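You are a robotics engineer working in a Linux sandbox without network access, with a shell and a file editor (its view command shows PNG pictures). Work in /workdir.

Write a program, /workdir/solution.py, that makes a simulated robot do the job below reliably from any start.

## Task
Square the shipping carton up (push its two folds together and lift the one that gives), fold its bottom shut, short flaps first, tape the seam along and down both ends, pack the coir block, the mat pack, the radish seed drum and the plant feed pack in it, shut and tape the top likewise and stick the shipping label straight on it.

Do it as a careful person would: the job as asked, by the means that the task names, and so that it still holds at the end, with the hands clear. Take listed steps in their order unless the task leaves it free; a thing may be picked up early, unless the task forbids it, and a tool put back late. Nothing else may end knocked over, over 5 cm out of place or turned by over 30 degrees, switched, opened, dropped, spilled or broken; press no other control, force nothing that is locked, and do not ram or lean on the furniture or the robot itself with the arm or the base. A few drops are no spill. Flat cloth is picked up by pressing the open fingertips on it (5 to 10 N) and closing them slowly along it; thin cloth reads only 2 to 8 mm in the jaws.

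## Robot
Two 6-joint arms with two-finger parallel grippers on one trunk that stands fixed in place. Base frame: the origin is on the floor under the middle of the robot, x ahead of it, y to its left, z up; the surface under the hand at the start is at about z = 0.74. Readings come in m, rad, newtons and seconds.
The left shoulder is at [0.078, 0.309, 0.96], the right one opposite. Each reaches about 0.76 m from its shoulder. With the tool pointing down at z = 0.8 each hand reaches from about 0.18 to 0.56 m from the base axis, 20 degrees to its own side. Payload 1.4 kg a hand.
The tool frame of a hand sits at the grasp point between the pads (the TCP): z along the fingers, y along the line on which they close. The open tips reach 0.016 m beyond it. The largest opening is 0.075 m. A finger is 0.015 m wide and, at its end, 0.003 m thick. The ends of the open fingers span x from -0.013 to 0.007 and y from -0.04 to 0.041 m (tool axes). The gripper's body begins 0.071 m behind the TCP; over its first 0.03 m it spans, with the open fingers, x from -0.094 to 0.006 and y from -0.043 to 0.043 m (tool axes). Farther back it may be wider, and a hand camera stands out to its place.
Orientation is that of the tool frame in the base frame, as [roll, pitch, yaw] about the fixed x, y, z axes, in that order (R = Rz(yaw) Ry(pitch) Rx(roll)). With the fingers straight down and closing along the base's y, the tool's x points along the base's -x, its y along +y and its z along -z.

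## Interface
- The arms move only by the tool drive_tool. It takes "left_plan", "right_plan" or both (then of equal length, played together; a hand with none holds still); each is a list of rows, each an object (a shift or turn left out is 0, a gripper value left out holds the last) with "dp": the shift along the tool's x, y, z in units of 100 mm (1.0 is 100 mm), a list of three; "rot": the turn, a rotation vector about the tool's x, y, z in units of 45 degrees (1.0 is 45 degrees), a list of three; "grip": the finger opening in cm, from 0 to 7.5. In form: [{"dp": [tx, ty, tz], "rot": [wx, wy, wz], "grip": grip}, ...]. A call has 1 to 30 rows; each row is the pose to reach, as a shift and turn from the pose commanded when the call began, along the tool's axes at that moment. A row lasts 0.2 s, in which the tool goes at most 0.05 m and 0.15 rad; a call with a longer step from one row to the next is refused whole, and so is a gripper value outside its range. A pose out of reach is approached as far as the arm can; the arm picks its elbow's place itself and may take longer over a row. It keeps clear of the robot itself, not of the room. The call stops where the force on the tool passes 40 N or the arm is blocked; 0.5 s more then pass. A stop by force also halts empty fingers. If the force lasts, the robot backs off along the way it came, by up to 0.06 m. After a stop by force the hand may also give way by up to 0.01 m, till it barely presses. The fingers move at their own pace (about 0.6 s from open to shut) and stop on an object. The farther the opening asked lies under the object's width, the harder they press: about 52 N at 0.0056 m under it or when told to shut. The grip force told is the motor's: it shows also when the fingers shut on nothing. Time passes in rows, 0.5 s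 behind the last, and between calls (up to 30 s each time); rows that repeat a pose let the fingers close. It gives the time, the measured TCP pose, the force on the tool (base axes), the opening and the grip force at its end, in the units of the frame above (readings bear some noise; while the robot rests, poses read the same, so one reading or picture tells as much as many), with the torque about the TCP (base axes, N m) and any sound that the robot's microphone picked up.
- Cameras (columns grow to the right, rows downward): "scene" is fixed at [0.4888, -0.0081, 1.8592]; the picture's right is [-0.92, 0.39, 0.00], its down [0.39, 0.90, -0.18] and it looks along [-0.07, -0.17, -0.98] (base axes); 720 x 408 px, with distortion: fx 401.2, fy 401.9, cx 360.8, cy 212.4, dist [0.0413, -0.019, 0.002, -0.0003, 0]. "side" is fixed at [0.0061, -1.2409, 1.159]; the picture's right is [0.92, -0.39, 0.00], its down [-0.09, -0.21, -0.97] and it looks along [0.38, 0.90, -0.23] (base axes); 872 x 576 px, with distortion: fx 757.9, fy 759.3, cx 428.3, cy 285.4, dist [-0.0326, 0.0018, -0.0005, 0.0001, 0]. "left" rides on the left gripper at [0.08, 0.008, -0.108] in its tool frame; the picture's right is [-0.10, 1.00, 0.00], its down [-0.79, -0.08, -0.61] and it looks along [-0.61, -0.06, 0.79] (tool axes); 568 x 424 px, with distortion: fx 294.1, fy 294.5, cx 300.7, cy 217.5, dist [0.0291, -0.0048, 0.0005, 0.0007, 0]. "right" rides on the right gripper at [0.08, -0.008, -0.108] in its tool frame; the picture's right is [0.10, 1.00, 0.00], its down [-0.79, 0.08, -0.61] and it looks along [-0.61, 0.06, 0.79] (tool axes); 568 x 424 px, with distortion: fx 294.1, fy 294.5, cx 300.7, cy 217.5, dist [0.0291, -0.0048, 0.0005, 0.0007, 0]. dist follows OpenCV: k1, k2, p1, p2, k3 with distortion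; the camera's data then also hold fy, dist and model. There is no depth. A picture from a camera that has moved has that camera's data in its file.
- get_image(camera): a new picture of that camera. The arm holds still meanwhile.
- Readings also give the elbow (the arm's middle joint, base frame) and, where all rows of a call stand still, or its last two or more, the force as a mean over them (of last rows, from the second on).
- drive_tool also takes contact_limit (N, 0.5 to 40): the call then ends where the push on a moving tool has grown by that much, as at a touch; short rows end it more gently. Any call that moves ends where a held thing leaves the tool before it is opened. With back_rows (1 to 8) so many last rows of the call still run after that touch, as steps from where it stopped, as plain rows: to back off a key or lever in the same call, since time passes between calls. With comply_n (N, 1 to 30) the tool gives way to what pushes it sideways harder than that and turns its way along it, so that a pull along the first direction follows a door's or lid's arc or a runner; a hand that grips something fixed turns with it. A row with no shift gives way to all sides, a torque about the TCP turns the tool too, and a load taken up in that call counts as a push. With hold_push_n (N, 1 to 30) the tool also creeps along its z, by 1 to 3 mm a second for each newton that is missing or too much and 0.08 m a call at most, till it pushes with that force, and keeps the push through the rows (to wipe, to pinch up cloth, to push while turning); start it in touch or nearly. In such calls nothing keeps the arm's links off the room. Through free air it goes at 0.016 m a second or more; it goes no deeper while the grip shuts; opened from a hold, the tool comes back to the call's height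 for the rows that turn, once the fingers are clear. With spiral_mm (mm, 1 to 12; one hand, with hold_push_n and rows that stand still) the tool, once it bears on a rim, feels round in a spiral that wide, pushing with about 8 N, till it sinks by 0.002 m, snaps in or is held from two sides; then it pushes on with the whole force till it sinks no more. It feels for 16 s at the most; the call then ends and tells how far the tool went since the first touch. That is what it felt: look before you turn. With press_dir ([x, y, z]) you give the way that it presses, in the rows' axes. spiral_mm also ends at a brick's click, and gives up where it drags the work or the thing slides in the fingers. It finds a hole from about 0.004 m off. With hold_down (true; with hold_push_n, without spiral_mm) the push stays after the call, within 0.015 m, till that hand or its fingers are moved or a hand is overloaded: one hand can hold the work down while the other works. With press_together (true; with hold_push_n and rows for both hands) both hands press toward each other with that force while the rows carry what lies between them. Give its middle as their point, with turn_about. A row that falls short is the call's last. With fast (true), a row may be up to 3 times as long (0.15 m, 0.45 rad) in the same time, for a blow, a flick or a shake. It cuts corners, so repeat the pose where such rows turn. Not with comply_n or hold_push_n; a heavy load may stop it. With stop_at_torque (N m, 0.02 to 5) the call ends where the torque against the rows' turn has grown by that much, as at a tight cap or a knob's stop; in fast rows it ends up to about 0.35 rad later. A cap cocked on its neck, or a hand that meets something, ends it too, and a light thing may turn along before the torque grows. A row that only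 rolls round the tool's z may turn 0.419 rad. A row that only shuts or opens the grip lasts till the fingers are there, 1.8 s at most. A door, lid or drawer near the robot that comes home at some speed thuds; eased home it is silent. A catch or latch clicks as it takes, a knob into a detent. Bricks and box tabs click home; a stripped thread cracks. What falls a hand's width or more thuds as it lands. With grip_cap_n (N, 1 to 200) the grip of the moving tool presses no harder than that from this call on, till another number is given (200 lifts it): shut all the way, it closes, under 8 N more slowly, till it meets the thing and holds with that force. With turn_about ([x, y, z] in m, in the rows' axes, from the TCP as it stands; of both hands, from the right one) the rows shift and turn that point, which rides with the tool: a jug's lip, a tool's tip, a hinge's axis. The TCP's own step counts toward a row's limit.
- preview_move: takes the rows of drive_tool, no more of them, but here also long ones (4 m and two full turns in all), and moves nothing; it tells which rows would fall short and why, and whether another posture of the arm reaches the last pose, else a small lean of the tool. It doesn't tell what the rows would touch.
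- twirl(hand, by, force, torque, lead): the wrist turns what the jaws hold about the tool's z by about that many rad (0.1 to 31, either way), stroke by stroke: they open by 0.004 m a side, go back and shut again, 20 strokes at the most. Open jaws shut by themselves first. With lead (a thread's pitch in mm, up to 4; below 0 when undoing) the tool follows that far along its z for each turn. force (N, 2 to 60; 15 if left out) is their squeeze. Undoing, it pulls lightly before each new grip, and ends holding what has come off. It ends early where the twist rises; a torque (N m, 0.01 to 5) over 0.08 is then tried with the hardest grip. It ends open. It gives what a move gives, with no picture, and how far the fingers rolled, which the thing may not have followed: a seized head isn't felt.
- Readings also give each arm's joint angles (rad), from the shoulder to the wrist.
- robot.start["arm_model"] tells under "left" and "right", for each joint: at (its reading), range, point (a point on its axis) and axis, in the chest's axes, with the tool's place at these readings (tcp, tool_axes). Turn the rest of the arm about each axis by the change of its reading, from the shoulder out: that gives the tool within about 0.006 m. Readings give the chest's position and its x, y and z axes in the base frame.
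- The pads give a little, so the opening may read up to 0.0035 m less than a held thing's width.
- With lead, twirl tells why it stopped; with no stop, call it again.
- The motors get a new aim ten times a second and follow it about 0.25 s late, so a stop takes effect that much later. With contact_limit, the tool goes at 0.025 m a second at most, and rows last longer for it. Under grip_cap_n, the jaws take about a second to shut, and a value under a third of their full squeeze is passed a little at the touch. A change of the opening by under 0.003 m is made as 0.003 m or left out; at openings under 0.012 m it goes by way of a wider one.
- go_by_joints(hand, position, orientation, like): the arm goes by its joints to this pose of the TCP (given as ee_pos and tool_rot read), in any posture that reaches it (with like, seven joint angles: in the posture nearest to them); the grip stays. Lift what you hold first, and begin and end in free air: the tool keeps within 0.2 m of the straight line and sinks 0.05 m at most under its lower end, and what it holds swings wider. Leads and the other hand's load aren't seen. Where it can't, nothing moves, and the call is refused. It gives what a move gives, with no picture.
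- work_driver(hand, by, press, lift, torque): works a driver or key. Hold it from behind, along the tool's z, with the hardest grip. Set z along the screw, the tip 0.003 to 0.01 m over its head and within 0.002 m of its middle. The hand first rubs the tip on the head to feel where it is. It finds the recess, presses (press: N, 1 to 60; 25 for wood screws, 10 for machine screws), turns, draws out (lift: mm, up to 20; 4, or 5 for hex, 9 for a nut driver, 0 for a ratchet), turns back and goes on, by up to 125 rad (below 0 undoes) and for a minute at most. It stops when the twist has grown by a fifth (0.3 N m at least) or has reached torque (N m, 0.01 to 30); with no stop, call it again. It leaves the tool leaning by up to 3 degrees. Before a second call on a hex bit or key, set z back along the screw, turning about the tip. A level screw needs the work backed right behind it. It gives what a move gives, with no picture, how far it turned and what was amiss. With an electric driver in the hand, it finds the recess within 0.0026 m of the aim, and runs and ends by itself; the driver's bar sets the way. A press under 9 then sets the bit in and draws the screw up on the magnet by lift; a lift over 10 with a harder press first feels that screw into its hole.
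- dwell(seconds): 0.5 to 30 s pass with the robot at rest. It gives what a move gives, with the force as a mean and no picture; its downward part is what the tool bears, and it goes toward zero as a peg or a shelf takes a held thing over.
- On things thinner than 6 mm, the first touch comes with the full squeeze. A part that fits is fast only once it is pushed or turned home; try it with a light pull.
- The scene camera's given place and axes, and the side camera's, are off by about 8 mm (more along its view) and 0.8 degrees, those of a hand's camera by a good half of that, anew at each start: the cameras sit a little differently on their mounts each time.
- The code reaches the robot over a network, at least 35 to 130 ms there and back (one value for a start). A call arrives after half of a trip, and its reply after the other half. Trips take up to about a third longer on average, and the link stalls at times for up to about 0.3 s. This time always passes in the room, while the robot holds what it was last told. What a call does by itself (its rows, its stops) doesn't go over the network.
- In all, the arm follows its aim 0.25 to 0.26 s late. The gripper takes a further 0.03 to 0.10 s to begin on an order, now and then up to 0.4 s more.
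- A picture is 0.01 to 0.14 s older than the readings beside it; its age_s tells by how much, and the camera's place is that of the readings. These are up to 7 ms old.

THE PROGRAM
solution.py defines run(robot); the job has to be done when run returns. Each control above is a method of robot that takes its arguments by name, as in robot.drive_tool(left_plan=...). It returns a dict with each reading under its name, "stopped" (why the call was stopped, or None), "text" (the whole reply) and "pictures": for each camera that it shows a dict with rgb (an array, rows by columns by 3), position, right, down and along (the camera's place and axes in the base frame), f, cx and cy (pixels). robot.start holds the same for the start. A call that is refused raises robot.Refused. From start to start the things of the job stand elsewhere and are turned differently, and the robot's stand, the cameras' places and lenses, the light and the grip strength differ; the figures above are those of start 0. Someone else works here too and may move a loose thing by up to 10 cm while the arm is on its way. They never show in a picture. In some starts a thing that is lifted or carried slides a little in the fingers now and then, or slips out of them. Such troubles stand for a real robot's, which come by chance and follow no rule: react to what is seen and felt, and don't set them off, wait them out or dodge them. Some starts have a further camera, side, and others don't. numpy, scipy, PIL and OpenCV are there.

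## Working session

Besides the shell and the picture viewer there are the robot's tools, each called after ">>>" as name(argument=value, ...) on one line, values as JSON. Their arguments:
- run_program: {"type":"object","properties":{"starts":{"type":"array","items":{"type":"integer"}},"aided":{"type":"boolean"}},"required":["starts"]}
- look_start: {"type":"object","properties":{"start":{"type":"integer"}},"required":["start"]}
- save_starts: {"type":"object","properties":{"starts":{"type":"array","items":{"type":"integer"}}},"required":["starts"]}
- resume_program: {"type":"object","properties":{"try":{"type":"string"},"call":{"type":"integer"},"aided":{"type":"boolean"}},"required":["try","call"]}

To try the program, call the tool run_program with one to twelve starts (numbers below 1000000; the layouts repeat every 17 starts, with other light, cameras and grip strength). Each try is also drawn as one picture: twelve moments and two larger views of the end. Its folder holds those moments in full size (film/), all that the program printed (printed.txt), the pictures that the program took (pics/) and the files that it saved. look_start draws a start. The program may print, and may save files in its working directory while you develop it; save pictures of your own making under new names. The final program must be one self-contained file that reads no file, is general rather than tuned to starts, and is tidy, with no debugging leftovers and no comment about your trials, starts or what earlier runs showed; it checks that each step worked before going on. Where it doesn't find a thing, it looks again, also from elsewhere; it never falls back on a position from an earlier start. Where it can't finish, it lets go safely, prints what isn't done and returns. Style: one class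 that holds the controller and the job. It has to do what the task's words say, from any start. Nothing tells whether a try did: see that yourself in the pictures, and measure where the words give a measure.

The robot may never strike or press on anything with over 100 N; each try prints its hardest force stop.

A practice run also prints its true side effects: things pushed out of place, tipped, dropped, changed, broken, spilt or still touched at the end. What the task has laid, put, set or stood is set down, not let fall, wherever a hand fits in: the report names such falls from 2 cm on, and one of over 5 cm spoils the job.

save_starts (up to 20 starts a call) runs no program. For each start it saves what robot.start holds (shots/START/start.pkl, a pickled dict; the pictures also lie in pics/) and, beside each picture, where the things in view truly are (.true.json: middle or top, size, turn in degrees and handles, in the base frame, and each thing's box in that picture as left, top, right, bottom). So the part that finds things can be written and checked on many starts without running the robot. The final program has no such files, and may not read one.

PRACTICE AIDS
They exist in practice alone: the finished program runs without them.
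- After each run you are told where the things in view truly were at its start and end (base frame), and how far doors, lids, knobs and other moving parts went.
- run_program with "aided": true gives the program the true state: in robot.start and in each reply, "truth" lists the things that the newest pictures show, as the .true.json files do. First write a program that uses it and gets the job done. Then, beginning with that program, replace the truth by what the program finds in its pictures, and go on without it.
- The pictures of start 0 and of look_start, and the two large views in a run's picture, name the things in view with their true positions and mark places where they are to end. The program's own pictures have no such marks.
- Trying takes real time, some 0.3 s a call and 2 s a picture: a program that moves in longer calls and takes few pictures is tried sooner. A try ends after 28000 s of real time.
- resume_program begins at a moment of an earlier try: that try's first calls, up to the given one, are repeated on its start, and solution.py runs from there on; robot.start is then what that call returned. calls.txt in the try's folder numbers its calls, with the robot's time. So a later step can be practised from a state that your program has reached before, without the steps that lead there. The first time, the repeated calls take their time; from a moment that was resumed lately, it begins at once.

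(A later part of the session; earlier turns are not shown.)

```bash
cd /workdir && cat dev.py j1.py mk rs last off.py mont.py
```

```text
# ======== DEV ========
import pickle, time, traceback, zlib
LOG = None
def log(*a):
    global LOG
    if LOG is None: LOG = open('log.txt', 'w')
    print(*[np.round(x, 3).tolist() if isinstance(x, (np.ndarray, float)) else x for x in a], file=LOG, flush=True)
class Spy:
    def __init__(s, robot): s.r = robot; s.n = 0; s.T = {}; s.start = robot.start; s.Refused = robot.Refused; s.rec = []; s.now = {}; s.take(robot.start); s.fake = type(robot).__name__ == 'Fake'
    def take(s, r):
        s.now = {t['name'].replace('shipping carton ', ''): t for t in r.get('truth') or []}; s.T.update(s.now)
    def __getattr__(s, k):
        def f(**kw):
            s.n += 1; r = getattr(s.r, k)(**kw); s.take(r); return r
        return f
class Dev(Packer):
    def send(s, paths, options):
        try: super().send(paths, options)
        finally:
            l = s.reading; o = ''
            for h in paths:
                a, b = s.pose(h), s.aim(h); i = lambda v: ','.join(str(int(round(x))) for x in v)
                o += f" {h[0].upper()} {i(a.p * 1000)} e{i((a.p - b.p) * 1000)} r{norm(unspin(a.R @ b.R.T)) / DEG:.0f} F{i(l[h + '_ft_force'])} g{1000 * s.gap(h):.0f}"
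                A = s.arms[h]; s.robot.rec.append((s.robot.n, h, A.q, s.joints(h), A.slack, A.bias, A.lag.copy(), A.weight, A.push))
            log(f" {s.robot.n} {l['clock']:.0f}s{o}")
            for k, v in l.items():
                if not (k.startswith(('left_', 'right_', 'chest')) or k in ('text', 'clock', 'pictures', 'truth', 'arm_model') or 'joints allow' in k or v is None): log('    !', k, ':', v)
            s.box()
    def box(s):
        T = s.robot.now; f = lambda k: '%d' % T[k]['now'] if k in T else '.'
        o = ' '.join(e[0] + ':' + ','.join(f(f'{w} {e} flap') for w in ('left', 'right', 'front', 'back')) for e in ('bottom', 'top')) + ' w' + f('left wall' if 'left wall' in T else 'right wall')
        b = T.get('shipping carton')
        if b: o += f" {b['centre']} y{b['yaw']:.0f} t{b['tilt']}"
        if T and o != getattr(s, '_o', None): log('      box', o)
        s._o = o
    def look(s, camera):
        v = super().look(camera); s.keep(v); return v
    def keep(s, v):
        if not s.robot.fake: open(f'view{s.robot.n:04d}_{v.camera}.pk', 'wb').write(zlib.compress(pickle.dumps((v, s.state())), 1))
    def pic(s, *cs):
        for c in cs:
            try: s.robot.get_image(camera=c)
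            except s.robot.Refused: pass
        s.box()
    def state(s): return {k: v for k, v in vars(s).items() if k not in ('robot', 'first_views', 'reading')} | {'reading': {k: v for k, v in s.reading.items() if k.startswith(('left_', 'right_', 'clock'))}}
    def mark(s, name):
        log('==', name, s.robot.n); open(f'mark_{name}.pk', 'wb').write(zlib.compress(pickle.dumps((s.robot.n, name, s.state(), s.robot.T))))
    def truth(s, *only):
        T = s.robot.T
        for n, k in [('green tape gun', 'gun'), ('label feeder', 'feeder'), ('leaflet', 'leaflet')] + [(g, g) for g in GOODS]:
            if n not in T or only and k not in only: continue
            t = T[n]; R = rot(Z, t['yaw'] + 90 * (k in ('feeder', 'leaflet'))); p = vec(*t['centre'][:2], t['foot_top_z'][0])
            s.things[k] = Record(kind=k, p=vec(*t['handles'][0]) if k == 'gun' else p - R @ vec(0.0965 * (k == 'leaflet'), 0, 0), R=R)
    def true_carton(s):
        """least-squares carton pose from the parts that truth lists"""
        T = s.robot.now; w = T.get('left wall') or T.get('right wall')
        c = Record(kind='carton', angle=w['now'] if w else 180 - T['back wall']['now'] if 'back wall' in T else 2, flaps={}); names = {w: w + ' wall' for w in WALLS} | {'front': 'shipping carton'}
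        for w, (e, n) in product(WALLS, ((-1, 'bottom'), (1, 'top'))):
            names[w, e] = f'{w} {n} flap'
            if names[w, e] in T: c.flaps[w, e] = T[names[w, e]]['now']
        P = carton_plates(c); a, b = map(np.array, zip(*[(P[k].centre, T[n]['centre']) for k, n in names.items() if n in T]))
        c.R = Rotation.align_vectors(b - b.mean(0), a - a.mean(0))[0].as_matrix(); c.p = b.mean(0) - c.R @ a.mean(0)
        return c
def run(robot):
    t0 = time.time(); spy = Spy(robot)
    if 'STATE' in globals():
        s = Dev.__new__(Dev); spy.n, s.begin, st, T = pickle.loads(zlib.decompress(STATE)); st.pop('begin', 0); vars(s).update(st); s.robot = spy; spy.T = T | ({} if spy.fake else spy.T)
        if spy.fake:
            for h in SIDE: robot.setp(h, *s.arms[h].command); robot.st[h + '_finger_gap'] = s.gap(h)
    else:
        s = Dev(spy); s.begin = None
        for v in s.first_views: s.keep(v)
    try: job(s)
    except Exception as e:
        if spy.fake: raise
        log('EXC', repr(e), [f.name + ':%d' % f.lineno for f in traceback.extract_tb(e.__traceback__)]); s.pic('side', 'scene')
    finally:
        pickle.dump(spy.rec, open('rec.pkl', 'wb')); log('real', round(time.time() - t0), 'cpu', round(time.process_time()))
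def job(s):
    s.truth(); s.table_z=0.745
    s.stow('left','right'); s.look('scene'); s.truth(); c=s.things['carton']=s.true_carton(); s.table_z=s.robot.T['shipping carton']['foot_top_z'][0]
    s.mark('seen')
    for h in SIDE:
        for w in s.survey_poses(h,10): s.travel(**{h:w}); s.look(h); s.truth()
        s.stow(h)
    s.look('scene'); s.mark('end')
#!/bin/bash
# mk STARTS|- job files : builds the dev solution.py and dry-runs it
cd /workdir; cat src/[0-8]*.py > lib.py; cat lib.py dev.py ${@:2} > solution.py; [ $1 = - ] && python3 -m py_compile solution.py || ./dry.py $1 2>&1 | tail -${TAIL:-6}
#!/usr/bin/env python3
# rs RUN MARK : writes st.py (state for a resume) and tells the call number
import sys,pickle,glob,zlib
d=glob.glob(f'/workdir/runs/{sys.argv[1]}*')[0]; b=open(f'{d}/mark_{sys.argv[2]}.pk','rb').read()
open('/workdir/st.py','w').write(f'STATE={b!r}\n'); print(d,'call',pickle.loads(zlib.decompress(b))[0])
#!/bin/bash
ls -d /workdir/runs/*${1:+start$1} | tail -1
"""offline helpers: from off import *"""
import glob,os,json,sys
os.chdir('/workdir')
exec(compile(''.join(open(f).read() for f in sorted(glob.glob('src/[0-8]*.py')))+open('dev.py').read(),'/workdir/lib.py','exec'))
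os.system('cat src/[0-8]*.py dev.py > lib.py')
np.set_printoptions(precision=3,suppress=True,linewidth=200)
def log(*a): print(*[np.round(x,3).tolist() if isinstance(x,(np.ndarray,float)) else x for x in a])
def load(f):
    v,st=pickle.loads(zlib.decompress(open(f,'rb').read())); s=Packer.__new__(Packer); vars(s).update(st); return s,v
def views(d,cam=''): return sorted(glob.glob(f'runs/{d}/view*{cam}.pk'))
def shot(n):
    return Packer(Record(start=pickle.load(open(f'shots/{n}/start.pkl','rb'))))
def truth(n): return {t['name']:t for f in glob.glob(f'shots/{n}/pics/*.true.json') for t in json.load(open(f))['things']}
def mont(ims,cols,w,out='v/a.png'):
    ims=[cv2.resize(i,(w,int(i.shape[0]*w/i.shape[1])),interpolation=cv2.INTER_AREA if w<i.shape[1] else cv2.INTER_CUBIC) for i in ims]; h=max(i.shape[0] for i in ims)
    ims=[np.pad(i,((0,h-i.shape[0]),(0,0),(0,0))) for i in ims]; ims+=[ims[0]*0]*(-len(ims)%cols)
    cv2.imwrite(out,np.vstack([np.hstack(ims[i:i+cols]) for i in range(0,len(ims),cols)])[...,::-1])
def masked(v):
    im=v.rgb.copy(); cv2.drawContours(im,cv2.findContours(v.open,cv2.RETR_LIST,cv2.CHAIN_APPROX_NONE)[0],-1,(0,255,255),1); return im
def dots(im,P,col=(255,0,0),r=1):
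    for p in np.reshape(P,(-1,2)): cv2.circle(im,np.round(p*16).astype(int).tolist(),int(r*16),col,-1,cv2.LINE_AA,4)
    return im
def text(im,t): cv2.putText(im,str(t),(4,22),0,0.7,(255,255,0),2); return im
#!/usr/bin/env python3
# mont.py out cols scale file[:x0,y0,x1,y1] ...
import sys,cv2,numpy as np,os
out,cols,w=sys.argv[1],int(sys.argv[2]),int(sys.argv[3])
ims=[]
for a in sys.argv[4:]:
    f,*c=a.split(':'); im=cv2.imread(f)
    if c:
        x0,y0,x1,y1=map(int,c[0].split(',')); im=im[y0:y1,x0:x1]
    k=w/im.shape[1]; im=cv2.resize(im,(w,int(im.shape[0]*k)),interpolation=cv2.INTER_CUBIC if k>1 else cv2.INTER_AREA)
    cv2.putText(im,os.path.basename(f)[:-4],(4,16),0,0.5,(0,255,255),1,cv2.LINE_AA); ims.append(im)
rows=[]
for i in range(0,len(ims),cols):
    r=ims[i:i+cols]; h=max(x.shape[0] for x in r)
    r=[np.pad(x,((0,h-x.shape[0]),(0,0),(0,0))) for x in r]+[np.zeros((h,w,3),np.uint8)]*(cols-len(r))
    rows.append(np.hstack(r))
cv2.imwrite(out,np.vstack(rows))
```

View /workdir/start0/pics/000_side.png

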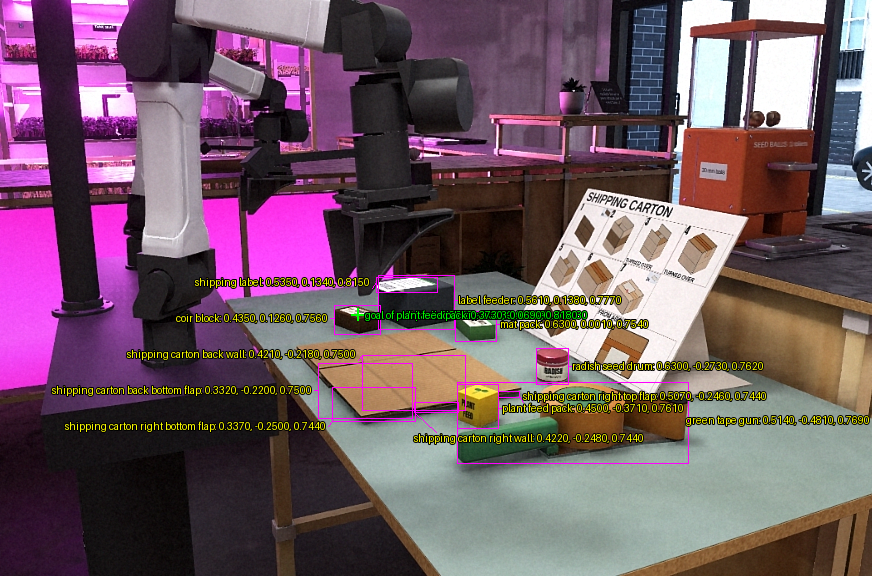

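```bash
cd /workdir && cat /tmp/a.py; cat dry.py; python3 -c "
import json
d=json.load(open('shots/5/pics/000_scene.true.json'))
for t in d['things']: print(t)
" | cut -c1-420; ls runs
```

```text
from off import *
import collections
acc=collections.defaultdict(list); ims=[]
F=lambda c:np.log(np.array(c,float)+8)@np.array([[0,1,0],[1,-1,0],[0,-1,1]]).T
for n in range(17):
    s=shot(n); v=s.first_views[2]; T=truth(n); z=T['coir block']['foot_top_z'][0] if 'coir block' in T else 0.742
    x,y=grid(np.linspace(0.3,0.7,30),np.linspace(-0.5,0.4,50)); px=project(v,np.c_[x,y,x*0+z]); c=sample(v.rgb,px)[sample(v.open,px)>0].astype(float)
    f=F(c); ok=(np.abs(f[:,1]+0.08)<0.2)&(np.abs(f[:,2])<0.25)&(f[:,0]>4.2); ref=np.median(f[ok],0); acc['table'].append(ref)
    def add(k,name,off):
        if name not in T: return
        t=T[name]; P=np.array(t['centre'])+np.array(off)@rot(Z,t['yaw']).T; px=project(v,P)
        if sample(v.open,px).all(): acc[k].append(np.median(F(sample(v.rgb,px)),0)-ref)
    ring=lambda r,z,x=0,y=0:[(x+r*cos(a),y+r*sin(a),z) for a in range(0,360,20)]
    add('card','shipping carton',ring(0.04,0.008,0.07)); add('red','radish seed drum',ring(0.008,0.022)); add('yellow','plant feed pack',ring(0.013,0.021))
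    add('orange','green tape gun',ring(0.045,0.025,0.032,0.009)); add('green','green tape gun',ring(0.02,0.025,0.032,0.009)); add('dark','label feeder',[(a,0.04,0.037) for a in(-.02,0,.02)])
    if n in(0,3,5,11,14):
      for name,hh in (('coir block',0.016),('mat pack',0.014),('plant feed pack',0.021),('radish seed drum',0.022),('shipping label',0)):
        if name in T:
            t=T[name]; a,b=np.meshgrid(np.linspace(-0.1,0.1,160),np.linspace(0.1,-0.1,160)); ims.append(sample(v.rgb,project(v,np.array(t['centre'])+np.stack([a,b,a*0+hh],-1)@rot(Z,t['yaw']).T)))
for k,a in acc.items(): print(k,len(a),np.min(a,0),np.median(a,0),np.max(a,0))
mont(ims,10,160)
#!/usr/bin/env python3
"""dry.py [start] : runs solution.py on a purely kinematic stand-in"""
import sys,os,runpy,pickle,json,glob
exec(open('/workdir/src/00_geometry.py').read())
class Fake:
    class Refused(Exception): pass
    def __init__(s,n):
        s.start=pickle.load(open(f'/workdir/shots/{n}/start.pkl','rb'))
        s.start['truth']=sum([json.load(open(f))['things'] for f in glob.glob(f'/workdir/shots/{n}/pics/*.true.json')],[])
        s.st=dict(s.start); s.calls=0
    def setp(s,h,p,R):
        s.st[h+'_ee_pos']=list(p); s.st[h+'_tool_rot']=list(Rotation.from_matrix(R).as_euler('xyz'))
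    def drive_tool(s,left_plan=None,right_plan=None,**kw):
        s.calls+=1
        for h,pl in (('left',left_plan),('right',right_plan)):
            if not pl: continue
            p=np.array(s.st[h+'_ee_pos']); R=Rotation.from_euler('xyz',s.st[h+'_tool_rot']).as_matrix(); a=np.zeros(3); B=np.eye(3)
            for r in pl:
                a1=np.array(r.get('dp',[0,0,0]))/10; B1=spin(np.array(r.get('rot',[0,0,0]))*np.pi/4)
                if np.linalg.norm(a1-a)>0.05 or np.linalg.norm(unspin(B.T@B1))>0.15: raise s.Refused('step')
                a,B=a1,B1
                if 'grip' in r: s.st[h+'_finger_gap']=r['grip']/100
            s.setp(h,p+R@a,R@B)
        s.st['clock']=round(s.st['clock']+0.5+0.2*len(left_plan or right_plan),1)
        return dict(s.st)
    def go_by_joints(s,hand,position,orientation,like=None):
        s.setp(hand,np.array(position),Rotation.from_euler('xyz',orientation).as_matrix()); return dict(s.st)
    def dwell(s,seconds): return dict(s.st)
    def get_image(s,camera): return {'pictures':s.start['pictures'],'stopped':None,'truth':s.start['truth']}
os.makedirs('/tmp/dry',exist_ok=True); os.chdir('/tmp/dry')
for n in sys.argv[1].split(','):
    f=Fake(int(n)); runpy.run_path('/workdir/solution.py')['run'](f); print('dry ok',n,f.calls,f.st['clock'],open('log.txt').read().split('\n')[-2])
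{'name': 'shipping carton', 'centre': [0.406, 0.003, 0.746], 'size': [0.21, 0.101, 0.004], 'yaw': -92.0, 'tilt': 0, 'foot_top_z': [0.744, 0.747]}
{'name': 'coir block', 'centre': [0.597, 0.152, 0.76], 'size': [0.085, 0.052, 0.032], 'yaw': 82.0, 'tilt': 0, 'foot_top_z': [0.744, 0.776], 'box': [222, 196, 260, 225]}
{'name': 'shipping carton inside', 'top': [0.361, 0.005, 0.822], 'size': [0.198, 0.138], 'yaw': -92.0}
{'name': 'mat pack', 'centre': [0.628, 0.032, 0.758], 'size': [0.095, 0.05, 0.028], 'yaw': -19.0, 'tilt': 0, 'foot_top_z': [0.744, 0.772], 'box': [271, 164, 293, 203]}
{'name': 'radish seed drum', 'centre': [0.606, -0.323, 0.766], 'size': [0.05, 0.05, 0.044], 'yaw': 131.0, 'tilt': 0, 'foot_top_z': [0.744, 0.788], 'box': [401, 130, 421, 154]}
{'name': 'plant feed pack', 'centre': [0.614, -0.239, 0.765], 'size': [0.04, 0.04, 0.042], 'yaw': -28.0, 'tilt': 0, 'foot_top_z': [0.744, 0.786], 'box': [372, 140, 388, 162]}
{'name': 'shipping label', 'centre': [0.417, 0.313, 0.819], 'size': [0.076, 0.114, 0.0], 'yaw': -92.0, 'tilt': 0, 'foot_top_z': [0.818, 0.82], 'box': [172, 268, 217, 325]}
{'name': 'green tape gun', 'centre': [0.447, -0.461, 0.773], 'size': [0.307, 0.125, 0.058], 'yaw': 2.0, 'tilt': 0, 'foot_top_z': [0.744, 0.802], 'handles': [[0.354, -0.481, 0.773]], 'box': [452, 113, 524, 225]}
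{'name': 'shipping carton left bottom flap', 'centre': [0.322, 0.037, 0.752], 'handles': [[0.291, 0.014, 0.753]], 'moves': 'turns', 'axis': [-0.04, -1.0, 0.03], 'pivot': [0.36, 0.035, 0.752], 'now': 0.0, 'shut_open': [90.0, 0.0], 'box': [294, 268, 356, 318]}
{'name': 'shipping carton front bottom flap', 'centre': [0.317, 0.007, 0.746], 'handles': [[0.288, 0.042, 0.746]], 'moves': 'turns', 'axis': [0.04, 1.0, 0.0], 'pivot': [0.355, 0.005, 0.746], 'now': 0.0, 'shut_open': [90.0, 0.0], 'box': [300, 270, 380, 320]}
{'name': 'shipping carton left wall', 'centre': [0.407, 0.033, 0.752], 'moves': 'turns', 'axis': [-1.0, 0.04, 0.0], 'pivot': [0.404, -0.042, 0.753], 'now': 2.0, 'shut_open': [90.0, 0.0], 'box': [298, 234, 347, 279]}
{'name': 'label feeder', 'centre': [0.443, 0.312, 0.781], 'size': [0.12, 0.118, 0.075], 'yaw': -92.0, 'tilt': 0, 'foot_top_z': [0.744, 0.819], 'box': [161, 254, 229, 320]}
{'name': 'shipping carton left top flap', 'centre': [0.492, 0.03, 0.752], 'handles': [[0.521, 0.029, 0.752]], 'moves': 'turns', 'axis': [0.04, 1.0, -0.03], 'pivot': [0.453, 0.032, 0.752], 'now': 0.0, 'shut_open': [90.0, 0.0], 'box': [297, 207, 333, 247]}
{'name': 'shipping carton back bottom flap', 'centre': [0.311, -0.143, 0.755], 'handles': [[0.28, -0.176, 0.755]], 'moves': 'turns', 'axis': [-0.04, -1.0, 0.0], 'pivot': [0.349, -0.145, 0.755], 'now': 0.0, 'shut_open': [90.0, 0.0], 'box': [348, 241, 436, 297]}
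{'name': 'shipping carton front top flap', 'centre': [0.494, 0.0, 0.746], 'handles': [[0.524, -0.001, 0.746]], 'moves': 'turns', 'axis': [-0.04, -1.0, 0.0], 'pivot': [0.456, 0.001, 0.746], 'now': 0.0, 'shut_open': [90.0, 0.0], 'box': [302, 207, 334, 234]}
{'name': 'shipping carton back wall', 'centre': [0.4, -0.147, 0.755], 'moves': 'turns', 'axis': [-1.0, 0.04, 0.0], 'pivot': [0.396, -0.251, 0.753], 'now': 178.0, 'shut_open': [90.0, 0.0], 'box': [333, 205, 426, 270]}
002_start0
003_start0
004_start0
005_start1
005_start15
005_start5
006_start5
007_start5
008_start5
009_start5
010_start5
011_start5
012_start5
013_start5
014_start5
015_start5
016_start17
016_start19
016_start24
016_start25
016_start26
016_start28
016_start5
```

```bash
cd /workdir && cp /tmp/a.py a.py && python3 a.py; python3 - <<'E'
import re
s=open('/workdir/dev.py').read()
s=s.replace('''    def true_carton(s):''','''    def true_flat(s):
        t = s.robot.T['shipping carton']; R = rot(Z, t['yaw']); s.table_z = t['foot_top_z'][0]
        return Record(kind='carton', angle=2, flaps={}, R=R, p=vec(*t['centre'][:2], s.table_z + 0.006) + 0.075 * R[:, 0])
    def true_carton(s):''')
open('/workdir/dev.py','w').write(s)
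E
cat > j1.py <<'E'
def job(s):
    s.truth(); s.table_z=0.745
    s.stow('left','right'); s.look('scene'); s.truth(); c=s.things['carton']=s.true_flat()
    s.mark('seen')
    for h in SIDE:
        for w in s.survey_poses(h,10): s.travel(**{h:w}); s.look(h); s.truth()
        s.stow(h)
    s.look('scene'); s.mark('end')
E
./mk 5 j1.py
```

```text
table 17 [ 4.949 -0.154 -0.133] [ 5.142 -0.082 -0.084] [ 5.338 -0.007  0.036]
card 13 [-0.466  0.329 -0.394] [-0.122  0.347 -0.32 ] [ 0.     0.393 -0.302]
red 14 [-1.77   0.969  0.287] [-1.33   1.271  0.422] [-0.642  1.337  0.493]
yellow 14 [-0.047  0.025 -1.243] [ 0.237  0.117 -0.772] [ 0.439  0.264 -0.329]
orange 3 [-0.322  0.182 -0.875] [-0.044  0.196 -0.338] [ 0.091  0.517 -0.224]
green 3 [-0.195 -0.444 -0.314] [ 0.042 -0.435 -0.292] [ 0.085 -0.246 -0.201]
dark 5 [-1.067 -0.061 -0.045] [-0.891  0.058  0.151] [0.217 0.096 0.193]
dry ok 5 27 90.1 real 1 cpu 1
```

>>> run_program(starts=[5], aided=true)

```text
start 5: the program ran to its end; ended at 96 s after 49 calls; force stops 0; side effects: none; picture: runs/017_start5/film.png
truly, at the start (base frame, m): shipping carton middle [0.406, 0.003, 0.746], turned -92.0 degrees; coir block middle [0.597, 0.152, 0.76], turned 82.0 degrees; shipping carton inside top [0.361, 0.005, 0.822], turned -92.0 degrees; mat pack middle [0.628, 0.032, 0.758], turned -19.0 degrees; radish seed drum middle [0.606, -0.323, 0.766], turned 131.0 degrees; plant feed pack middle [0.614, -0.239, 0.765], turned -28.0 degrees; shipping label middle [0.417, 0.313, 0.819], turned -92.0 degrees; green tape gun middle [0.447, -0.461, 0.773], turned 2.0 degrees; shipping carton left bottom flap middle [0.322, 0.037, 0.752], turned to 0.0 degrees (shut 90.0, open 0.0); shipping carton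 front bottom flap middle [0.317, 0.007, 0.746], turned to 0.0 degrees (shut 90.0, open 0.0); shipping carton left wall middle [0.407, 0.033, 0.752], turned to 2.0 degrees (shut 90.0, open 0.0); label feeder middle [0.443, 0.312, 0.781], turned -92.0 degrees; shipping carton left top flap middle [0.492, 0.03, 0.752], turned to 0.0 degrees (shut 90.0, open 0.0); shipping carton back bottom flap middle [0.311, -0.143, 0.755], turned to 0.0 degrees (shut 90.0, open 0.0); shipping carton front top flap middle [0.494, 0.0, 0.746], turned to 0.0 degrees (shut 90.0, open 0.0); shipping carton back wall middle [0.4, -0.147, 0.755], turned to 178.0 degrees (shut 90.0, open 0.0)
truly, at the end (base frame, m): shipping carton middle [0.406, 0.003, 0.746], turned -92.0 degrees; coir block middle [0.597, 0.152, 0.76], turned 82.0 degrees; shipping carton inside top [0.361, 0.005, 0.822], turned -92.0 degrees; mat pack middle [0.628, 0.032, 0.758], turned -19.0 degrees; radish seed drum middle [0.606, -0.323, 0.766], turned 131.0 degrees; plant feed pack middle [0.614, -0.239, 0.765], turned -28.0 degrees; shipping label middle [0.417, 0.313, 0.819], turned -92.0 degrees; label feeder middle [0.443, 0.312, 0.781], turned -92.0 degrees
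truly, parts that move: shipping carton left bottom flap turns from 90 (shut) to 0 (open) degrees: 0 at the start, 0 to 0 on the way, 0 at the end; shipping carton front bottom flap turns from 90 (shut) to 0 (open) degrees: 0 at the start, 0 to 0 on the way, 0 at the end; shipping carton left wall turns from 90 (shut) to 0 (open) degrees: 2 at the start, 2 to 2 on the way, 2 at the end; shipping carton left top flap turns from 90 (shut) to 0 (open) degrees: 0 at the start, 0 to 0 on the way, 0 at the end; shipping carton back bottom flap turns from 90 (shut) to 0 (open) degrees: 0 at the start, 0 to 0 on the way, 0 at the end; shipping carton front top flap turns from 90 (shut) to 0 (open) degrees: 0 at the start, 0 to 0 on the way, 0 at the end; shipping carton back wall turns from 90 (shut) to 0 (open) degrees: 178 at the start, 178 to 178 on the way, 178 at the end; shipping carton right bottom flap turns from 90 (shut) to 0 (open) degrees: -0 at the start, -0 to -0 on the way, -0 at the end
```

View /workdir/v/a.png

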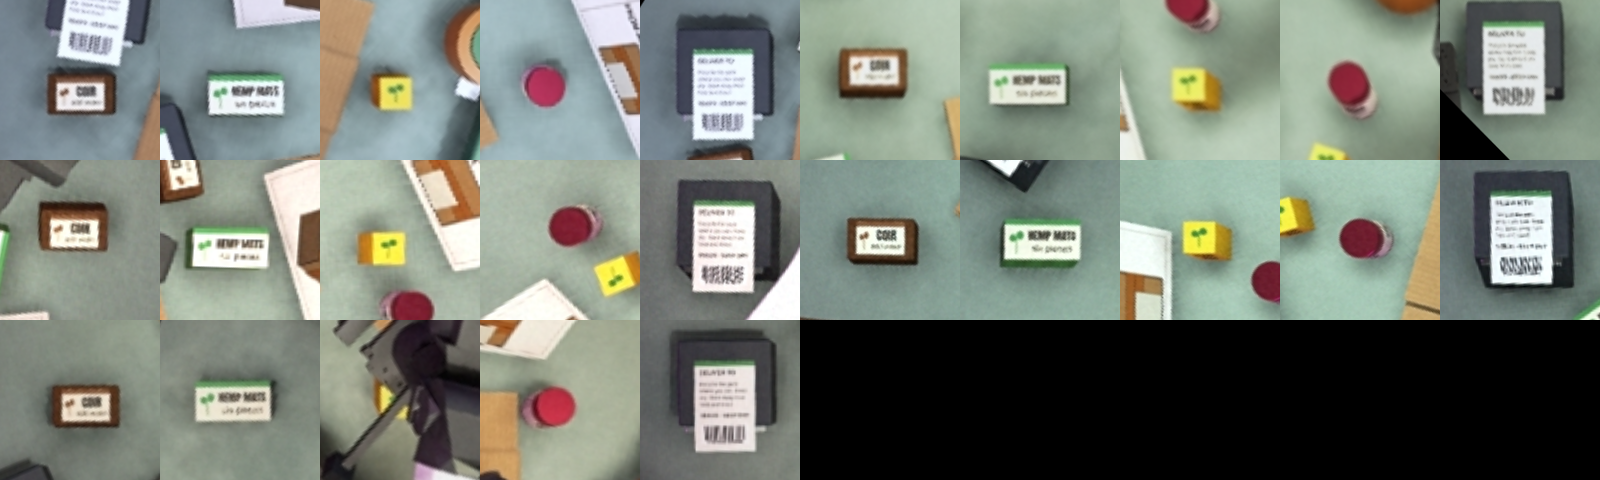

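```bash
cd /workdir && cat > a.py <<'E'
from off import *
ims=[]
for f in views('017_start5','t'):
    s,v=load(f); c=s.things['carton']; im=masked(v)
    rim=vec(*[(a,b,0) for a in(-.18,.18) for b in np.linspace(-.127,.127,20)],*[(a,b,0) for b in(-.127,.127) for a in np.linspace(-.18,.18,30)])@c.R.T+c.p
    ims.append(dots(im,project(v,rim),r=2))
mont(ims,5,320)
E
python3 a.py; tail -5 runs/017_start5/log.txt
```

```text
      box b:.,0,.,0 t:.,.,.,0 w. [0.406, 0.003, 0.746] y-92 t0
 48 96s R 130,-566,1027 e-1,0,2 r1 F3,-4,4 g0
      box b:.,.,.,. t:.,.,.,. w. [0.406, 0.003, 0.746] y-92 t0
== end 49
real 77 cpu 2Traceback (most recent call last):
  File "/workdir/a.py", line 4, in <module>
    s,v=load(f); c=s.things['carton']; im=masked(v)
                   ~~~~~~~~^^^^^^^^^^
KeyError: 'carton'
```

View /workdir/v/a.png

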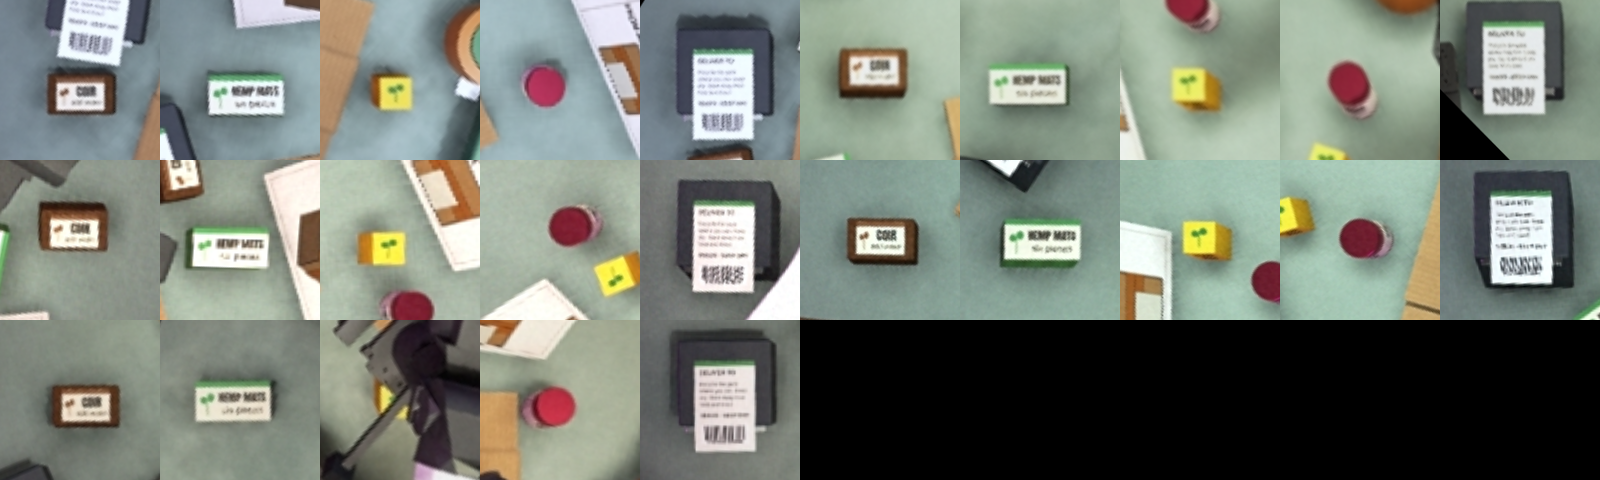

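```bash
cd /workdir && sed -i "s/views('017_start5','t')/views('017_start5','t')[2:]/" a.py && sed -i "s#^os.system('cat src#os.system('rm -f v/a.png; cat src#" off.py && python3 a.py
```

```text
(no output)
```

View /workdir/v/a.png

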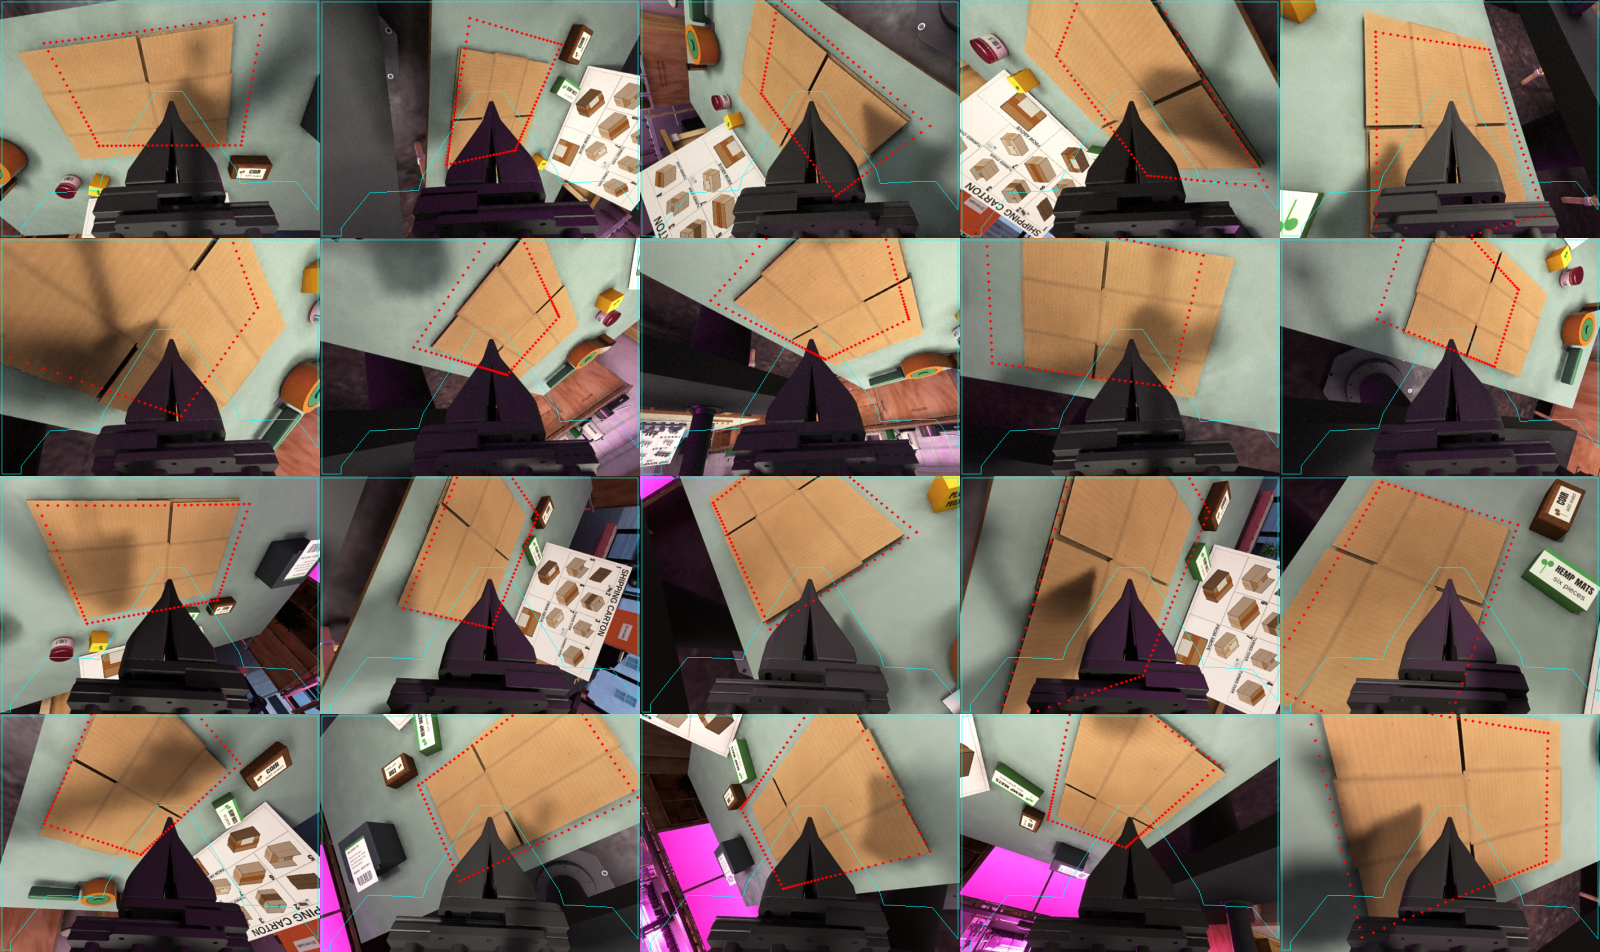

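```bash
cd /workdir && cat >> src/20_vision.py <<'E'


def tints(rgb):
    """Log brightness, redness and blueness."""
    red, green, blue = np.moveaxis(np.log(rgb.astype(np.float32) + 8), -1, 0)
    return np.stack([green, red - green, blue - green], -1)


def corners(box):
    return box.centre + (vec(*product((-1, 1), repeat=3)) * box.half) @ box.axes.T


def behind(eye, points, boxes, shrink=0.0004):
    """Which points the boxes hide from an eye."""
    hidden = np.zeros(points.shape[:-1], bool)
    for box in boxes:
        start, along = (eye - box.centre) @ box.axes, (points - eye) @ box.axes + 1e-9
        a, b = (shrink - box.half - start) / along, (box.half - shrink - start) / along
        hidden |= np.minimum(a, b).max(-1) < np.minimum(np.maximum(a, b).min(-1), 1)
    return hidden


def outline(view, boxes, spacing=0.008):
    """Points on the silhouette of boxes: the box, the place in it (from -1 to 1) and the outward way in the picture."""
    which, local, along, outward = [], [], [], []
    for k, box in enumerate(boxes):
        eye = (view.p - box.centre) @ box.axes / box.half
        for axis, s, t in product(range(3), (-1, 1), (-1, 1)):
            a, b, count = s * EYE[axis - 1], t * EYE[axis - 2], int(2 * box.half[axis] / spacing)
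            if (eye @ a > 1) != (eye @ b > 1):
                local += [a + b + EYE[axis] * ((2 * n + 1) / count - 1) for n in range(count)]
                which, along = which + [k] * count, along + [box.axes[:, axis]] * count
                outward += [box.axes @ (a + b)] * count
    which, local = np.array(which), np.array(local)
    points = spots(boxes, which, local)
    away = unit(np.cross(points - view.p, along))
    away *= np.sign((away * outward).sum(1))[:, None]
    pixels = project(view, points)
    normal = unit(project(view, points + 1e-4 * np.array(along)) - pixels)[:, ::-1] * (1, -1)
    normal *= np.sign((normal * (project(view, points + 1e-4 * away) - pixels)).sum(1))[:, None]
    free = ~behind(view.p, 2 * (points + 0.0008 * away) - view.p, boxes)
    return which[free], local[free], normal[free]


def spots(boxes, which, local):
    centre, half, axes = (np.array(part)[which] for part in zip(*boxes))
    return centre + apply(axes, local * half)


def find_steps(view, image, pixels, normal, reach):
    """How far along each normal the image falls most steeply, and by how much."""
    width = 1 + reach / 12
    offsets = np.arange(-int(reach + 3 * width), int(reach + 3 * width) + 0.1, 0.5)
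    line = pixels[:, None] + offsets[:, None] * normal[:, None]
    fall = -gaussian_filter1d(sample(image, line), 2 * width, order=1) * 5 * width
    valid = minimum_filter1d(sample(view.open, line), int(8 * width))
    best = np.clip((fall * valid * np.exp(-0.5 * (offsets / reach) ** 2)).argmax(1), 1, len(offsets) - 2)
    a, b, c = (fall[np.arange(len(best)), best + k] for k in (-1, 0, 1))
    peak = valid[np.arange(len(best)), best] * (np.abs(offsets[best]) <= reach)
    return offsets[best] + np.clip((a - c) / np.minimum(a - 2 * b + c, -1e-6) / 4, -1, 1), b * peak


def improve(misses, x, spread, scale, trust=1.0):
    """One robust least-squares step on x, whose parts are known to lie within about spread of zero."""
    miss = misses(x)
    slope = np.column_stack([(misses(x + 1e-3 * step) - miss) / 1e-3 for step in np.diag(spread)])
    step = np.zeros(len(x))
    for _ in range(4):
        weighted = slope.T * trust / (scale ** 2 + (miss + slope @ step) ** 2)
        step = -np.linalg.solve(weighted @ slope + np.eye(len(x)), weighted @ miss + x / spread)
    return x + step * spread
E
sed -i 's/^from scipy.spatial/from scipy.ndimage import gaussian_filter1d, minimum_filter1d\n&/' src/00_geometry.py
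cat >> src/40_look.py <<'E'

    def calibrate(self, views, loose=0.03):
        """Fits the errors of arms and cameras, the table's height and the flat carton's place to its outline."""
        carton, table_z = self.things["carton"], self.table_z
        plates = list(carton_plates(carton).values())
        arm_spread = np.r_[[2 * DEG] * 6, [0.005] * 3, [0.6 * DEG] * 3]
        mount_spread = np.r_[[0.004] * 3, [0.4 * DEG] * 3]
        spread = np.r_[arm_spread, arm_spread, mount_spread, mount_spread, 2 * mount_spread, [loose] * 3, 3 * loose]

        def adopt(x):
            self.arms["left"].error, self.arms["right"].error = x[:12], x[12:24]
            self.mounts = dict(zip(self.mounts, x[24:42].reshape(3, 6)))
            self.table_z = table_z + x[44]
            self.things["carton"] = changed(carton, p=carton.p + x[42:45], R=spin(x[45] * Z) @ carton.R)
            for view in views:
                self.locate(view)
            return self.things["carton"]

        def misses(x):
            now = adopt(x)
            return np.concatenate([((project(view, now.p + points @ now.R.T) - found) * normal).sum(1)
                                   for view, points, found, normal in matches])

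        warmth = [np.clip(tints(view.rgb) @ np.float32((0, 1, -1)), -0.05, 0.65) for view in views]
        x = np.r_[self.arms["left"].error, self.arms["right"].error, *self.mounts.values(), np.zeros(4)]
        for reach in (80, 60, 40, 25, 12, 6, 4, 3):
            now, matches = adopt(x), []
            boxes = placed(plates, now.p, now.R)
            for view, image in zip(views, warmth):
                which, local, normal = outline(view, boxes)
                pixels = project(view, spots(boxes, which, local))
                offset, fall = find_steps(view, image, pixels, normal, reach if view.camera in SIDE else min(reach, 10))
                good = fall > 0.2
                matches.append((view, spots(plates, which, local)[good], (pixels + offset[:, None] * normal)[good], normal[good]))
            x = improve(misses, x, spread, reach / 4, 0.15)
        self._dbg = matches, misses(x)
        return np.mean(np.abs(misses(x)) < 1.5)
E
cat > a.py <<'E'
from off import *
L=[load(f) for f in views(sys.argv[1])[3:]]; s=L[0][0]; s=L[-1][0]; V=[v for _,v in L]
t=time.time(); print(s.calibrate(V,float(sys.argv[2])),time.time()-t)
for h in SIDE: e=s.arms[h].error; print(h,e[:6]/DEG,e[6:9]*1000,e[9:]/DEG)
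for k,m in s.mounts.items(): print(k,m[:3]*1000,m[3:]/DEG)
c=s.things['carton']; print(c.p,heading(c.R[:,0]),s.table_z)
M,r=s._dbg; i=0; ims=[]; o=[]
for v,P,F,N in M:
    rr=r[i:i+len(P)]; i+=len(P); o.append(f'{len(P)}:{rr.mean():.1f}±{rr.std():.1f}')
    im=dots(v.rgb.copy(),project(v,c.p+P@c.R.T),r=1)
    for f,n,d in zip(F,N,rr): cv2.line(im,f.astype(int).tolist(),(f-10*d*n).astype(int).tolist(),(0,0,255),1)
    for k,t in s.things.items():
        if k in GOODS or k=='feeder': dots(im,project(v,corners(solid(t)[0])),(0,255,255),2)
    ims.append(im)
print(*o); mont([ims[k] for k in (1,3,9,13,15,17)],3,520)
E
python3 a.py 017_start5 1e-5
```

```text
0.7951135876553793 2.499112129211426
left [ 0.143 -0.824  1.606  4.941  0.865 -0.128] [25.96  -2.69  -5.077] [ 0.728 -0.166 -0.013]
right [-0.67   0.682  0.293 -3.987 -1.271 -0.442] [-17.936   1.308  -1.348] [-0.875 -1.433 -0.06 ]
left [-2.471  2.403 -3.297] [-0.095  0.051  0.113]
right [ 2.503  3.36  -1.974] [ 0.449 -0.112 -0.178]
scene [ 0.873  0.003 -5.042] [ 0.512 -0.363 -0.788]
[ 0.403 -0.072  0.75 ] -91.99997624592343 0.7440000182523897
177:0.1±0.6 132:0.5±1.4 93:0.8±1.3 101:0.1±1.4 83:-0.5±1.1 21:2.8±0.6 64:-1.5±1.4 113:-0.0±0.8 96:0.4±0.9 104:0.8±2.2 117:-0.5±2.6 127:0.5±1.1 112:0.3±0.9 102:-0.4±1.4 79:0.2±0.9 109:-0.2±0.7 111:1.0±2.2 97:0.8±0.7 120:-0.1±1.3 113:0.0±1.2 85:-0.2±0.7 177:0.1±0.6
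```

View /workdir/v/a.png

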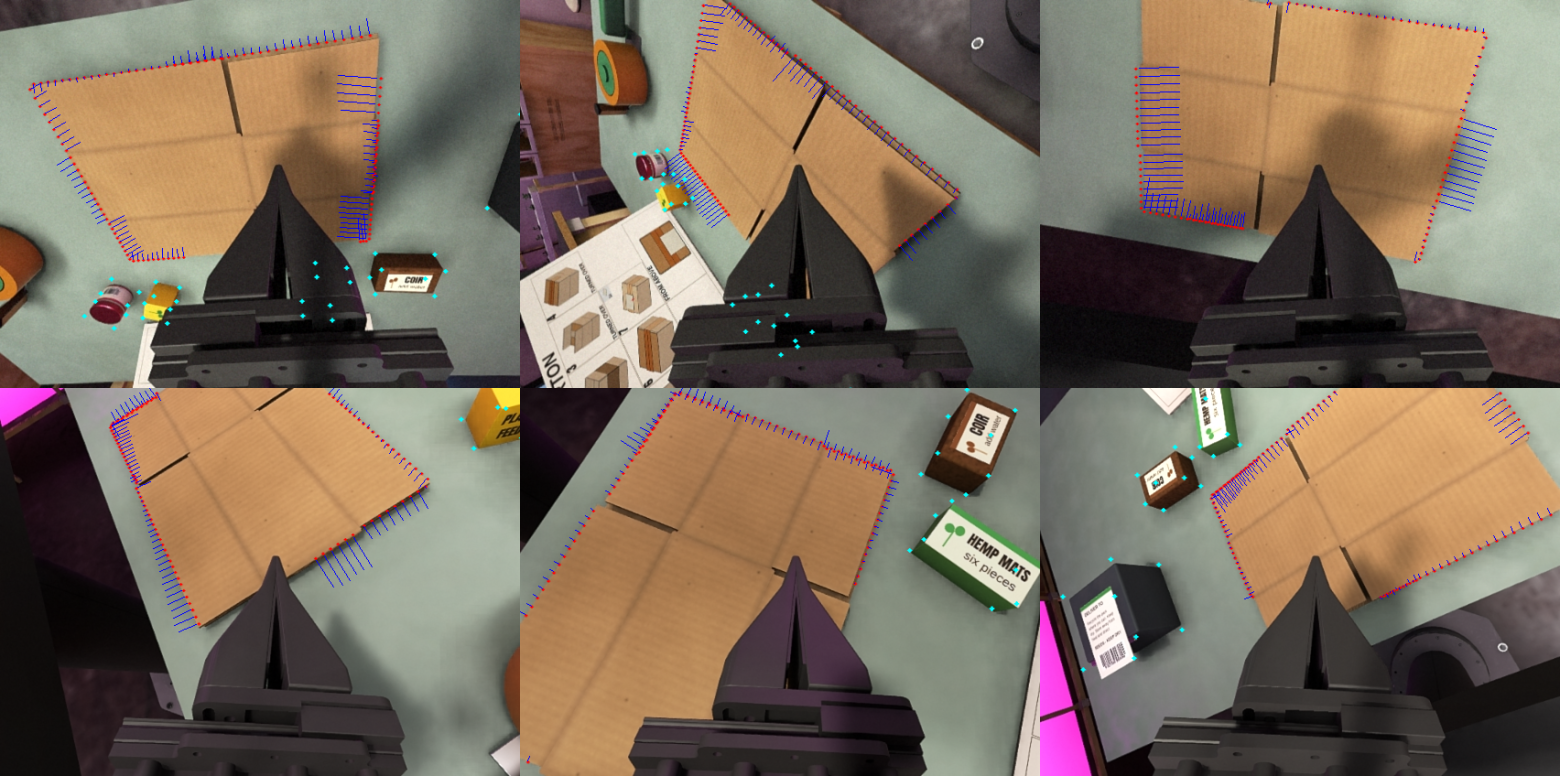

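```bash
cd /workdir && cat > a.py <<'E'
from off import *
import collections
L=[load(f) for f in views(sys.argv[1])[3:]]; s=L[-1][0]; V=[v for _,v in L]
s.calibrate(V,1e-5); c=s.things['carton']
# rectified mean picture of the two ends
ims=[]
for k in (3,9,13,17):
  v=V[k]; row=[]
  for u0,v0,z in ((-.18,-.05,0),(-.18,.05,0),(.18,-.05,.006),(.18,.05,.006),(-.03,-.127,.006),(-.03,.127,.006),(-.18,-.127,0),(-.18,.127,0)):
    a,b=np.meshgrid(np.linspace(-.02,.02,200),np.linspace(.02,-.02,200)); im=sample(v.rgb,project(v,c.p+np.stack([a+u0,b+v0,a*0+z],-1)@c.R.T)).copy()
    for t in range(0,200,25): im[t,::5]=im[::5,t]=(0,0,255) if t!=100 else (255,0,0)
    ims.append(im)
mont(ims,8,200)
E
python3 a.py 017_start5
```

```text
(no output)
```

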